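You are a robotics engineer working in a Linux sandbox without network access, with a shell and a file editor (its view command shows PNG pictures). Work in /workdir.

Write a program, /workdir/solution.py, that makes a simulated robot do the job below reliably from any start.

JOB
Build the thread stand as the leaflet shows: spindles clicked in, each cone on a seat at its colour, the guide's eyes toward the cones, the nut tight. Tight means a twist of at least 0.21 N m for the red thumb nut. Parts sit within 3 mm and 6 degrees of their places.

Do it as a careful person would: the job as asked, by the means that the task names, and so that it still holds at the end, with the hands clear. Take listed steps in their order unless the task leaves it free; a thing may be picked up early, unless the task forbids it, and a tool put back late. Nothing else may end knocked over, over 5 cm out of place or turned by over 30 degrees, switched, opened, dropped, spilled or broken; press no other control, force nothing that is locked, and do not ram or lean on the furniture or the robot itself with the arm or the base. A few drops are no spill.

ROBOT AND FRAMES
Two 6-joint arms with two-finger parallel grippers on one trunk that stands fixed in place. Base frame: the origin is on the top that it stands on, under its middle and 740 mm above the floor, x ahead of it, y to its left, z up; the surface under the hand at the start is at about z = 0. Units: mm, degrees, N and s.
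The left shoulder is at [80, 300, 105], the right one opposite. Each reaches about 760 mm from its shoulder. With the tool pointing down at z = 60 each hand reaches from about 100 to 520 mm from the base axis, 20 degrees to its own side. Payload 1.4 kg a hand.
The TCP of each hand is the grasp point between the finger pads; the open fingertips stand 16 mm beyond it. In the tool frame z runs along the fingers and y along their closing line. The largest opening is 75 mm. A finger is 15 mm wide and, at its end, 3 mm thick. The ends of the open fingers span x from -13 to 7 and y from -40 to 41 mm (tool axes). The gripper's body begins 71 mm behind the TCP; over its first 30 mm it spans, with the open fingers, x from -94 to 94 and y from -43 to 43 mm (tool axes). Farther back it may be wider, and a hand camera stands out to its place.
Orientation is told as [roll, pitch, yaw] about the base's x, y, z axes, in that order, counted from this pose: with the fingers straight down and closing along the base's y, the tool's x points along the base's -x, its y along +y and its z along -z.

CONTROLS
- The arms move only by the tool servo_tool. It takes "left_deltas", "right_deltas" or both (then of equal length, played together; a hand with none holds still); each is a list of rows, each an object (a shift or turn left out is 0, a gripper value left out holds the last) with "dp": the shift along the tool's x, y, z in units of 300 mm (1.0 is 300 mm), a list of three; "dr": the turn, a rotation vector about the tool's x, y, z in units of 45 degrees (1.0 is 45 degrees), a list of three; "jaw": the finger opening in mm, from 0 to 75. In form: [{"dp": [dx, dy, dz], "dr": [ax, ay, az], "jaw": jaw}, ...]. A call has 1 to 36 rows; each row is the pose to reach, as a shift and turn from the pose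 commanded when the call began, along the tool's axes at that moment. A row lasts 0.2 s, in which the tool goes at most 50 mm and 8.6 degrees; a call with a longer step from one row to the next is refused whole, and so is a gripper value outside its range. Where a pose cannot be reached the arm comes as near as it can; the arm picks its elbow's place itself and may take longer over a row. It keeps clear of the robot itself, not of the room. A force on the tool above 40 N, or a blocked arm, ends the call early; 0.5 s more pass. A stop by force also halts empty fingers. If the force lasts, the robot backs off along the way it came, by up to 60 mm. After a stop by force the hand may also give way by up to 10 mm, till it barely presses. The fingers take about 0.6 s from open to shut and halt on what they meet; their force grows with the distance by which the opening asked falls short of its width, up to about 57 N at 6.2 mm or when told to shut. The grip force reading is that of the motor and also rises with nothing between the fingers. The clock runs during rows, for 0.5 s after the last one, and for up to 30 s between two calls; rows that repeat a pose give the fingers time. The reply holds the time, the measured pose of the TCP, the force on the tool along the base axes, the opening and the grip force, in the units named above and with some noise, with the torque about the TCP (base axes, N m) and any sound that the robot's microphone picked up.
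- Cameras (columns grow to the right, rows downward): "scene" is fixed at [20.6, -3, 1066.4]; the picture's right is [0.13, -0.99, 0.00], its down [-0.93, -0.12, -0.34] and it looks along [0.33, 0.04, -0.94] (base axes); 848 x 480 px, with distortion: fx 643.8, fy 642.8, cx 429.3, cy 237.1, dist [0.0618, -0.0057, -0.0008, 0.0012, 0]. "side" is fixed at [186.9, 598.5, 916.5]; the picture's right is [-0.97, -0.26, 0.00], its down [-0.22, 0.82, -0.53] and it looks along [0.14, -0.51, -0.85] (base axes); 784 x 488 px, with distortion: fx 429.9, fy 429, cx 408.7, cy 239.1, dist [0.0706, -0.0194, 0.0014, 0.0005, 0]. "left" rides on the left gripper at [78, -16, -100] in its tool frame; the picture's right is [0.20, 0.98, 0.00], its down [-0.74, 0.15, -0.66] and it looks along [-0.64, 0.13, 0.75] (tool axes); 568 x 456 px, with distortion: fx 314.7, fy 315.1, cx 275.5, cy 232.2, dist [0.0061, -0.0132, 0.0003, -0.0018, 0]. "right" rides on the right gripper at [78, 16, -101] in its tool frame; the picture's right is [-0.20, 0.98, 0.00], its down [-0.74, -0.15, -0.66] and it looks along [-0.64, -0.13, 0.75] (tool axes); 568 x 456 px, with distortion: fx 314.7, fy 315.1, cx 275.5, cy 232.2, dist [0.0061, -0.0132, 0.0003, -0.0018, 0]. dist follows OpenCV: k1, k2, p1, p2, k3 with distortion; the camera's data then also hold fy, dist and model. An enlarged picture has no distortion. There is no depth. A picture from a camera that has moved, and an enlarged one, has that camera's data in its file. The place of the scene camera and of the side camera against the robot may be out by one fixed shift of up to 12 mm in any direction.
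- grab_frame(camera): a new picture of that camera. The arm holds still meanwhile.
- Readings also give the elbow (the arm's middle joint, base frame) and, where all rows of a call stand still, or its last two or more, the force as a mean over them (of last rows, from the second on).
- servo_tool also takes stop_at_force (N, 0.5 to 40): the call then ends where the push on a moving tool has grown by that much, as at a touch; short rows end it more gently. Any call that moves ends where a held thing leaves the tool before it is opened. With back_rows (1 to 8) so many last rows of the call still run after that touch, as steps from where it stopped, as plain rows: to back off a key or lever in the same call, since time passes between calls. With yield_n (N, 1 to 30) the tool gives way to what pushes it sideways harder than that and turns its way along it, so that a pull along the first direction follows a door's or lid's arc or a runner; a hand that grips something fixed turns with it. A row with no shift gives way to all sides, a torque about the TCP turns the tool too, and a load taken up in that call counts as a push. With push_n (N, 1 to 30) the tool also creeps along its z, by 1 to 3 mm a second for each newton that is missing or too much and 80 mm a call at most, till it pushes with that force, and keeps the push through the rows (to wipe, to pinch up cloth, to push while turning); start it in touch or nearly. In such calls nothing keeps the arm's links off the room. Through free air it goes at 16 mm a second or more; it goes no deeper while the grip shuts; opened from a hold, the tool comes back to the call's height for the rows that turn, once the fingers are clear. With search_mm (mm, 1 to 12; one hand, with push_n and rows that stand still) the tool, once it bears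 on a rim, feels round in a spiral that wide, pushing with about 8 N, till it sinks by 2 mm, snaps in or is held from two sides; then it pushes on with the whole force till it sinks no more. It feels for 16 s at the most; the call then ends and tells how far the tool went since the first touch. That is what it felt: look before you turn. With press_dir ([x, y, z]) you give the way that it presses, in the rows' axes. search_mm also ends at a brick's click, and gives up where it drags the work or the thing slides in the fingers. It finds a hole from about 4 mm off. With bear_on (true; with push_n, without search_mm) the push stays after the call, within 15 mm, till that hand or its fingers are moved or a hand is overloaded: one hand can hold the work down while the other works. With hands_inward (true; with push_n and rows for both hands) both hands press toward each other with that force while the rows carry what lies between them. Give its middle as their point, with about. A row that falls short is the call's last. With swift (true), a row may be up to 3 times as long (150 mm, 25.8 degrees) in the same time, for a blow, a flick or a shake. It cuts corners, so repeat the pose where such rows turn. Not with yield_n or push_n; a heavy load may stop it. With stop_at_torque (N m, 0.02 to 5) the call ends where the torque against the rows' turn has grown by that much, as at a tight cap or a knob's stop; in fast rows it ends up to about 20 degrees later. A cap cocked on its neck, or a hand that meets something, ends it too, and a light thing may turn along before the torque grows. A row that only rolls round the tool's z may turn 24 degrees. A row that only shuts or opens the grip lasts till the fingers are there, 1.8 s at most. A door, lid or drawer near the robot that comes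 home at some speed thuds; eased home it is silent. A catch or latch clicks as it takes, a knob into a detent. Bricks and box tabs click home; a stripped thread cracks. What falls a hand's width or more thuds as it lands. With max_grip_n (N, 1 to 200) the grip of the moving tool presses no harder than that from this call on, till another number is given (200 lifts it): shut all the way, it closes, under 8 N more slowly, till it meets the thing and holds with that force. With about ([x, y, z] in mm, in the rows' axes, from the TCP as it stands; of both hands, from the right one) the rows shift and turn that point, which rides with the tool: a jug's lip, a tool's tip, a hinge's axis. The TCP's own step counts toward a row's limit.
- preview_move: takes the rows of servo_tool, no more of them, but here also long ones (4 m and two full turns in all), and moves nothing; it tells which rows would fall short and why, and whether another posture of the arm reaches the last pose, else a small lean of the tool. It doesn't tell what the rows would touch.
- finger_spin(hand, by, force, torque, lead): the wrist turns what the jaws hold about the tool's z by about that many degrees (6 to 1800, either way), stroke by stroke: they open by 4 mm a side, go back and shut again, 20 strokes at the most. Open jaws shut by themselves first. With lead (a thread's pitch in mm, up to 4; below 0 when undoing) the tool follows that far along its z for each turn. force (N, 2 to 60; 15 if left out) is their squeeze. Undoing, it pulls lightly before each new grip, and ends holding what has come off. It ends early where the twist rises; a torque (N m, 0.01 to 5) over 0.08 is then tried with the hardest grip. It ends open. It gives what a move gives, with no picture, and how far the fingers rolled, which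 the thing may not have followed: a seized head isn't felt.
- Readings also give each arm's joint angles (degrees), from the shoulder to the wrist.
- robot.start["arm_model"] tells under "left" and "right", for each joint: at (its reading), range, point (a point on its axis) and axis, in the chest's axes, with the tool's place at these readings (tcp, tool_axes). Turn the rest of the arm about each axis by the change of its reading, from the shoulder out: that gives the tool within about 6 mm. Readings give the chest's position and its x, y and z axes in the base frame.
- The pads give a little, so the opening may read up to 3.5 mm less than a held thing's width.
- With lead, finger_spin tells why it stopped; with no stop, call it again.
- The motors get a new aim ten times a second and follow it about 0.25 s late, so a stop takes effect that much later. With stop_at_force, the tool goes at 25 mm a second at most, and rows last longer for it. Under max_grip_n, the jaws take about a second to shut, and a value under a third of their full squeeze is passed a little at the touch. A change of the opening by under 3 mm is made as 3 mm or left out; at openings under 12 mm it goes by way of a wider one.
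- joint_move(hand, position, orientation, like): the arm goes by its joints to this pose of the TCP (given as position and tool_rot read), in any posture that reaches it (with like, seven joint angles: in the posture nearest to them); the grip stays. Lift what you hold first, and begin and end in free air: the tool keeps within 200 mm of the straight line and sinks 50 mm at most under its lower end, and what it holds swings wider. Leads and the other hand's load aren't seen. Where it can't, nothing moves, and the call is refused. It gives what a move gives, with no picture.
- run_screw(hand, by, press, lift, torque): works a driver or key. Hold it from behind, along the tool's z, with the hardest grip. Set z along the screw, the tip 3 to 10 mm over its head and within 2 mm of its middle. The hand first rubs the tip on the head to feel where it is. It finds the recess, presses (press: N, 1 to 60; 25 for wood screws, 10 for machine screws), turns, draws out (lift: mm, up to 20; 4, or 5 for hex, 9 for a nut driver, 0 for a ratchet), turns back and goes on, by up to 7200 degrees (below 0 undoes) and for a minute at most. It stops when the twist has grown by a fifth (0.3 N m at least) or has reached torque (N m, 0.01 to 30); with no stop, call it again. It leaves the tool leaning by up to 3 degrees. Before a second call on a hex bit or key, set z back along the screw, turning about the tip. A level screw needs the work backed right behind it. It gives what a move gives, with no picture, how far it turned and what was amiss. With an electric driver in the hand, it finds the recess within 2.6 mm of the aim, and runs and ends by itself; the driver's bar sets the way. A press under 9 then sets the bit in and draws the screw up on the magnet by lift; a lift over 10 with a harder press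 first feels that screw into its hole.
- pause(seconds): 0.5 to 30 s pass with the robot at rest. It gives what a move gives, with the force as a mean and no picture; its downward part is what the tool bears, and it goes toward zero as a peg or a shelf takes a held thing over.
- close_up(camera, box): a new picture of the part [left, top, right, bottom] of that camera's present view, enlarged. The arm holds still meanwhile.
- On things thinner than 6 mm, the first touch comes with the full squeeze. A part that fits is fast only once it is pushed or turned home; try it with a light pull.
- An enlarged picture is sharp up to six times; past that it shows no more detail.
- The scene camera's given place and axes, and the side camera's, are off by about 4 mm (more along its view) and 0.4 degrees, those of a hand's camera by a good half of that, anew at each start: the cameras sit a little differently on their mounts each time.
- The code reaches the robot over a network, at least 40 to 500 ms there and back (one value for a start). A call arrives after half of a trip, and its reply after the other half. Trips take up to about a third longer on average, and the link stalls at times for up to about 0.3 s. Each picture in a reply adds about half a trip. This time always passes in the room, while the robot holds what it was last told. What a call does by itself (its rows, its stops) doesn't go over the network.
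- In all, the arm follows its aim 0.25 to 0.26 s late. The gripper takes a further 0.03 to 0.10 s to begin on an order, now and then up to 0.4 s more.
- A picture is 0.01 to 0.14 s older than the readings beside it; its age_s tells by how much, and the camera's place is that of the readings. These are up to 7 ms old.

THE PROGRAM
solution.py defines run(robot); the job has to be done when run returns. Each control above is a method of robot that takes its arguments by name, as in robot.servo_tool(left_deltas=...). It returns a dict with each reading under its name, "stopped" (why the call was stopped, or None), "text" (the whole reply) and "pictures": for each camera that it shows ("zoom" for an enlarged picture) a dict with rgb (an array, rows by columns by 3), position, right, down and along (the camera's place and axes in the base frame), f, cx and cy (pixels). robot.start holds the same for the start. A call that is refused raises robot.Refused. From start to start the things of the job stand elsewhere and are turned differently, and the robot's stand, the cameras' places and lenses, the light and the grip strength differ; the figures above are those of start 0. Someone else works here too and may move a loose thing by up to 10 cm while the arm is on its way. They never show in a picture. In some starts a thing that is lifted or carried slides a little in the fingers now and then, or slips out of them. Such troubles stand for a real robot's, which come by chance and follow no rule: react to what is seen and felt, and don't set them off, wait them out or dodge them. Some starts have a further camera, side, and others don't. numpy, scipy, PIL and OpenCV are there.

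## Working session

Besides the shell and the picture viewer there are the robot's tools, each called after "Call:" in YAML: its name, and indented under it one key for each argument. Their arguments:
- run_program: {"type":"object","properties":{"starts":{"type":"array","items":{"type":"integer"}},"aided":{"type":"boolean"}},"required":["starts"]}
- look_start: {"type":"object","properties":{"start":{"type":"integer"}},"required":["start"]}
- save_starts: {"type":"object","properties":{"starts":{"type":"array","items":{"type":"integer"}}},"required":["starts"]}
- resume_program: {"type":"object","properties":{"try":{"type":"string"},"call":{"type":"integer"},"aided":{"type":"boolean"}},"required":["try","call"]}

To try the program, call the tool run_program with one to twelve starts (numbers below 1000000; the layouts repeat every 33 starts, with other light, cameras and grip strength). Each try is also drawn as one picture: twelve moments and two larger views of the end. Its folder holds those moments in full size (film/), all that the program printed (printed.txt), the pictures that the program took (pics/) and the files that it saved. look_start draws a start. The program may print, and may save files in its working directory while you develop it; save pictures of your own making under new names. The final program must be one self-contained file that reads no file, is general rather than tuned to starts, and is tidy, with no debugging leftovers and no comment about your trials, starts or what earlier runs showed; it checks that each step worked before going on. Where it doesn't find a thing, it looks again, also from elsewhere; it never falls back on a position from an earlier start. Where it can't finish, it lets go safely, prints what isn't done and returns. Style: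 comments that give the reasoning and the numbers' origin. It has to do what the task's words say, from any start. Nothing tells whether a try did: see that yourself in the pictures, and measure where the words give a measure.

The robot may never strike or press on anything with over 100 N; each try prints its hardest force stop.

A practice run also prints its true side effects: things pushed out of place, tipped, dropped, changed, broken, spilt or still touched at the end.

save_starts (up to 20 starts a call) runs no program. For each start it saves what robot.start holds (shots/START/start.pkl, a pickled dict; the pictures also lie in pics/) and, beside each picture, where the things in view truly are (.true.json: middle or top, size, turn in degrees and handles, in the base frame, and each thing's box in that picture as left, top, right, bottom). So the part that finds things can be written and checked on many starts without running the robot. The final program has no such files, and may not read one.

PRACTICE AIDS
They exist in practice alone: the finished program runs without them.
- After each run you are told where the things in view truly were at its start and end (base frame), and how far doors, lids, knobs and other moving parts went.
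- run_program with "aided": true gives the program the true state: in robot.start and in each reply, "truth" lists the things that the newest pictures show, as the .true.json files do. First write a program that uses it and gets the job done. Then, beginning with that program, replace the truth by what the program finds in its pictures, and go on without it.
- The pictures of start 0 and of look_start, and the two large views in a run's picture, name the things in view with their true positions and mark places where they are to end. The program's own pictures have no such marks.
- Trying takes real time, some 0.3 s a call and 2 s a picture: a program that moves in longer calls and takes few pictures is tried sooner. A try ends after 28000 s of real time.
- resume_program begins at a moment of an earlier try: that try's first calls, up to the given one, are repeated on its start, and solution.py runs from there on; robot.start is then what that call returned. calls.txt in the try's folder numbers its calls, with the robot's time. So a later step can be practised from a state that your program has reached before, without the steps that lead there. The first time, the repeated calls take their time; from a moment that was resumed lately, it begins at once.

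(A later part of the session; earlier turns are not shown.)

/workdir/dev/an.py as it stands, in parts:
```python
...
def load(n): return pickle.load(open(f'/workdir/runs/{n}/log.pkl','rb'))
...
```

```bash
cd /workdir; python3 - <<'E'
import pickle,glob,numpy as np,json
S=set()
for f in glob.glob('shots/*/start.pkl'):
    s=pickle.load(open(f,'rb'))
    S.add((tuple(np.round(s['chest position'])),'side' in s['pictures'],tuple(np.round(s['right_position'],-1)),tuple(np.round(s['left_position'],-1))))
print(S)
print(json.dumps(s['arm_model']['right'])[:1500])
L=pickle.load(open('runs/007_start0/log.pkl','rb'))
for e in L:
    if e['name']=='close_up':
        p=e['reply']['pictures']['zoom']; print(e['args'],p['rgb'].shape,p['f'],p['cx'],p['cy'],p.keys()); 
        break
print([ (e['args']['box'],e['reply']['pictures']['zoom']['rgb'].shape, e['reply']['pictures']['zoom']['f']) for e in L if e['name']=='close_up'][:8])
print([e['reply']['text'] for e in L if e['name']=='servo_tool'][3])
E
head -5 runs/007_start0/calls.txt | cut -c1-200; ls runs/007_start0 runs/007_start0/pics | head -20
```

```text
{((np.float64(0.0), np.float64(-0.0), np.float64(105.0)), True, (np.float64(400.0), np.float64(-300.0), np.float64(130.0)), (np.float64(400.0), np.float64(300.0), np.float64(120.0))), ((np.float64(0.0), np.float64(-0.0), np.float64(105.0)), True, (np.float64(190.0), np.float64(-530.0), np.float64(130.0)), (np.float64(400.0), np.float64(300.0), np.float64(120.0))), ((np.float64(-0.0), np.float64(0.0), np.float64(105.0)), True, (np.float64(200.0), np.float64(-520.0), np.float64(120.0)), (np.float64(400.0), np.float64(300.0), np.float64(120.0))), ((np.float64(0.0), np.float64(0.0), np.float64(105.0)), True, (np.float64(200.0), np.float64(-520.0), np.float64(130.0)), (np.float64(400.0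), np.float64(290.0), np.float64(130.0))), ((np.float64(-0.0), np.float64(-0.0), np.float64(105.0)), True, (np.float64(270.0), np.float64(-460.0), np.float64(120.0)), (np.float64(400.0), np.float64(300.0), np.float64(120.0))), ((np.float64(0.0), np.float64(-0.0), np.float64(105.0)), True, (np.float64(400.0), np.float64(-300.0), np.float64(130.0)), (np.float64(400.0), np.float64(300.0), np.float64(130.0))), ((np.float64(-0.0), np.float64(-0.0), np.float64(105.0)), True, (np.float64(290.0), np.float64(-440.0), np.float64(130.0)), (np.float64(400.0), np.float64(300.0), np.float64(130.0))), ((np.float64(-0.0), np.float64(0.0), np.float64(105.0)), True, (np.float64(190.0), np.float64(-530.0), np.float64(130.0)), (np.float64(400.0), np.float64(300.0), np.float64(110.0))), ((np.float64(0.0), np.float64(0.0), np.float64(105.0)), True, (np.float64(400.0), np.float64(-300.0), np.float64(120.0)), (np.float64(400.0), np.float64(300.0), np.float64(120.0))), ((np.float64(0.0), np.float64(0.0), np.float64(105.0)), True, (np.float64(260.0), np.float64(-470.0), np.float64(120.0)), (np.float64(390.0), np.float64(300.0), np.float64(120.0))), ((np.float64(-0.0), np.float64(-0.0), np.float64(105.0)), True, (np.float64(260.0), np.float64(-480.0), np.float64(120.0)), (np.float64(400.0), np.float64(300.0), np.float64(130.0))), ((np.float64(0.0), np.float64(0.0), np.float64(105.0)), True, (np.float64(270.0), np.float64(-470.0), np.float64(120.0)), (np.float64(400.0), np.float64(300.0), np.float64(120.0))), ((np.float64(0.0), np.float64(0.0), np.float64(105.0)), True, (np.float64(380.0), np.float64(-220.0), np.float64(130.0)), (np.float64(400.0), np.float64(300.0), np.float64(130.0))), ((np.float64(-0.0), np.float64(0.0), np.float64(105.0)), True, (np.float64(270.0), np.float64(-470.0), np.float64(120.0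)), (np.float64(400.0), np.float64(300.0), np.float64(110.0))), ((np.float64(0.0), np.float64(-0.0), np.float64(105.0)), True, (np.float64(300.0), np.float64(-420.0), np.float64(120.0)), (np.float64(400.0), np.float64(300.0), np.float64(130.0))), ((np.float64(0.0), np.float64(0.0), np.float64(105.0)), True, (np.float64(270.0), np.float64(-470.0), np.float64(120.0)), (np.float64(400.0), np.float64(300.0), np.float64(130.0))), ((np.float64(0.0), np.float64(-0.0), np.float64(105.0)), True, (np.float64(400.0), np.float64(-300.0), np.float64(120.0)), (np.float64(400.0), np.float64(290.0), np.float64(120.0))), ((np.float64(-0.0), np.float64(0.0), np.float64(105.0)), True, (np.float64(200.0), np.float64(-530.0), np.float64(120.0)), (np.float64(400.0), np.float64(300.0), np.float64(120.0))), ((np.float64(0.0), np.float64(0.0), np.float64(105.0)), True, (np.float64(390.0), np.float64(-220.0), np.float64(120.0)), (np.float64(400.0), np.float64(300.0), np.float64(120.0))), ((np.float64(-0.0), np.float64(0.0), np.float64(105.0)), True, (np.float64(220.0), np.float64(-510.0), np.float64(120.0)), (np.float64(400.0), np.float64(300.0), np.float64(120.0))), ((np.float64(0.0), np.float64(-0.0), np.float64(105.0)), True, (np.float64(230.0), np.float64(-500.0), np.float64(130.0)), (np.float64(400.0), np.float64(300.0), np.float64(130.0))), ((np.float64(-0.0), np.float64(-0.0), np.float64(105.0)), True, (np.float64(290.0), np.float64(-440.0), np.float64(120.0)), (np.float64(390.0), np.float64(300.0), np.float64(120.0))), ((np.float64(-0.0), np.float64(0.0), np.float64(105.0)), True, (np.float64(230.0), np.float64(-500.0), np.float64(120.0)), (np.float64(400.0), np.float64(300.0), np.float64(130.0))), ((np.float64(0.0), np.float64(0.0), np.float64(105.0)), True, (np.float64(180.0), np.float64(-530.0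), np.float64(120.0)), (np.float64(390.0), np.float64(300.0), np.float64(120.0))), ((np.float64(0.0), np.float64(-0.0), np.float64(105.0)), True, (np.float64(280.0), np.float64(-460.0), np.float64(120.0)), (np.float64(400.0), np.float64(300.0), np.float64(120.0))), ((np.float64(-0.0), np.float64(0.0), np.float64(105.0)), True, (np.float64(220.0), np.float64(-510.0), np.float64(120.0)), (np.float64(400.0), np.float64(300.0), np.float64(130.0))), ((np.float64(-0.0), np.float64(0.0), np.float64(105.0)), True, (np.float64(240.0), np.float64(-490.0), np.float64(120.0)), (np.float64(390.0), np.float64(300.0), np.float64(120.0)))}
{"at": [0.46, 25.56, 0.0, 73.42, 81.6, 89.62, 0.5], "range": [[-148.0, 173.0], [-88.0, 118.0], [0.0, 0.0], [2.0, 175.0], [-88.0, 88.0], [2.0, 178.0], [-118.0, 118.0]], "point": [[60.0, -300.0, -40.9], [80.0, -299.8, 0.0], [80.0, -299.8, 0.0], [193.9, -298.9, 238.2], [445.2, -296.9, 259.2], [484.0, -296.6, 184.8], [444.1, -296.7, 149.9]], "axis": [[0.0, 0.0, 1.0], [-0.0081, 1.0, 0.0], [0.0, 0.0, 0.0], [-0.0081, 1.0, 0.0], [-0.0081, 1.0, 0.0], [-0.9999, -0.0081, 0.0101], [-0.0102, 0.0065, -0.9999]], "slides": [false, false, false, false, false, false, false], "tcp": [398.8, -295.8, 19.4], "tool_axes": [[-1.0, 0.0007, 0.0102], [0.0007, 1.0, 0.0065], [-0.0102, 0.0065, -0.9999]]}
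{'camera': 'right', 'box': [167, 37, 383, 210]} (453, 568, 3) 823.0 284.2 510.9 dict_keys(['position', 'right', 'down', 'along', 'f', 'cx', 'cy', 'age_s', 'rgb'])
[([167, 37, 383, 210], (453, 568, 3), 823.0), ([234, 133, 329, 209], (453, 568, 3), 1876.7), ([224, 52, 319, 128], (453, 568, 3), 1874.6), ([227, 90, 325, 169], (453, 568, 3), 1806.2), ([228, 88, 326, 167], (453, 568, 3), 1804.3), ([228, 81, 323, 157], (453, 568, 3), 1876.7), ([204, 61, 348, 176], (453, 568, 3), 1239.1), ([150, 24, 399, 224], (453, 568, 3), 711.6)]
clock: 10.0
left_position: [333.2, 490.3, 295.8]
left_tool_rot: [0.0, -34.6, 35.1]
left_contact_force: [0.7, -0.9, -1.5]
left_wrist_torque: [0.05, -0.05, 0.04]
left_gripper_width: 74.9
left_gripper_force: 0.1
left_joint angles: [-34.8, 2.0, 0.0, 65.4, 77.9, 90.2, 0.3]
left_elbow: [84.0, 317.1, 369.2]
right_position: [330.5, -486.3, 298.7]
right_tool_rot: [0.1, -35.4, -34.4]
right_contact_force: [-2.2, 1.7, -5.4]
right_wrist_torque: [-0.06, -0.02, 0.06]
right_gripper_width: 74.9
right_gripper_force: 0.0
right_joint angles: [-34.7, 0.6, 0.0, 66.4, 77.6, 89.7, -0.3]
right_elbow: [79.0, -313.1, 368.9]
right joints allow a turn about the tool's z of: [120.0, -120.0]
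chest position: [-0.0, 0.1, 105.0]
chest axes: [[1.0, 0.0, 0.0], [0.0, 1.0, 0.0], [0.0, 0.0, 1.0]]
1 0.9 s joint_move
2 2.7 s servo_tool
3 4.7 s servo_tool
4 5.6 s joint_move
5 6.6 s joint_move
runs/007_start0:
calls.txt
film
film.png
log.pkl
pics
printed.txt
solution.py

runs/007_start0/pics:
000_left.json
000_left.png
000_right.json
000_right.png
000_scene.json
000_scene.png
000_side.json
000_side.png
035_right.json
035_right.png
```

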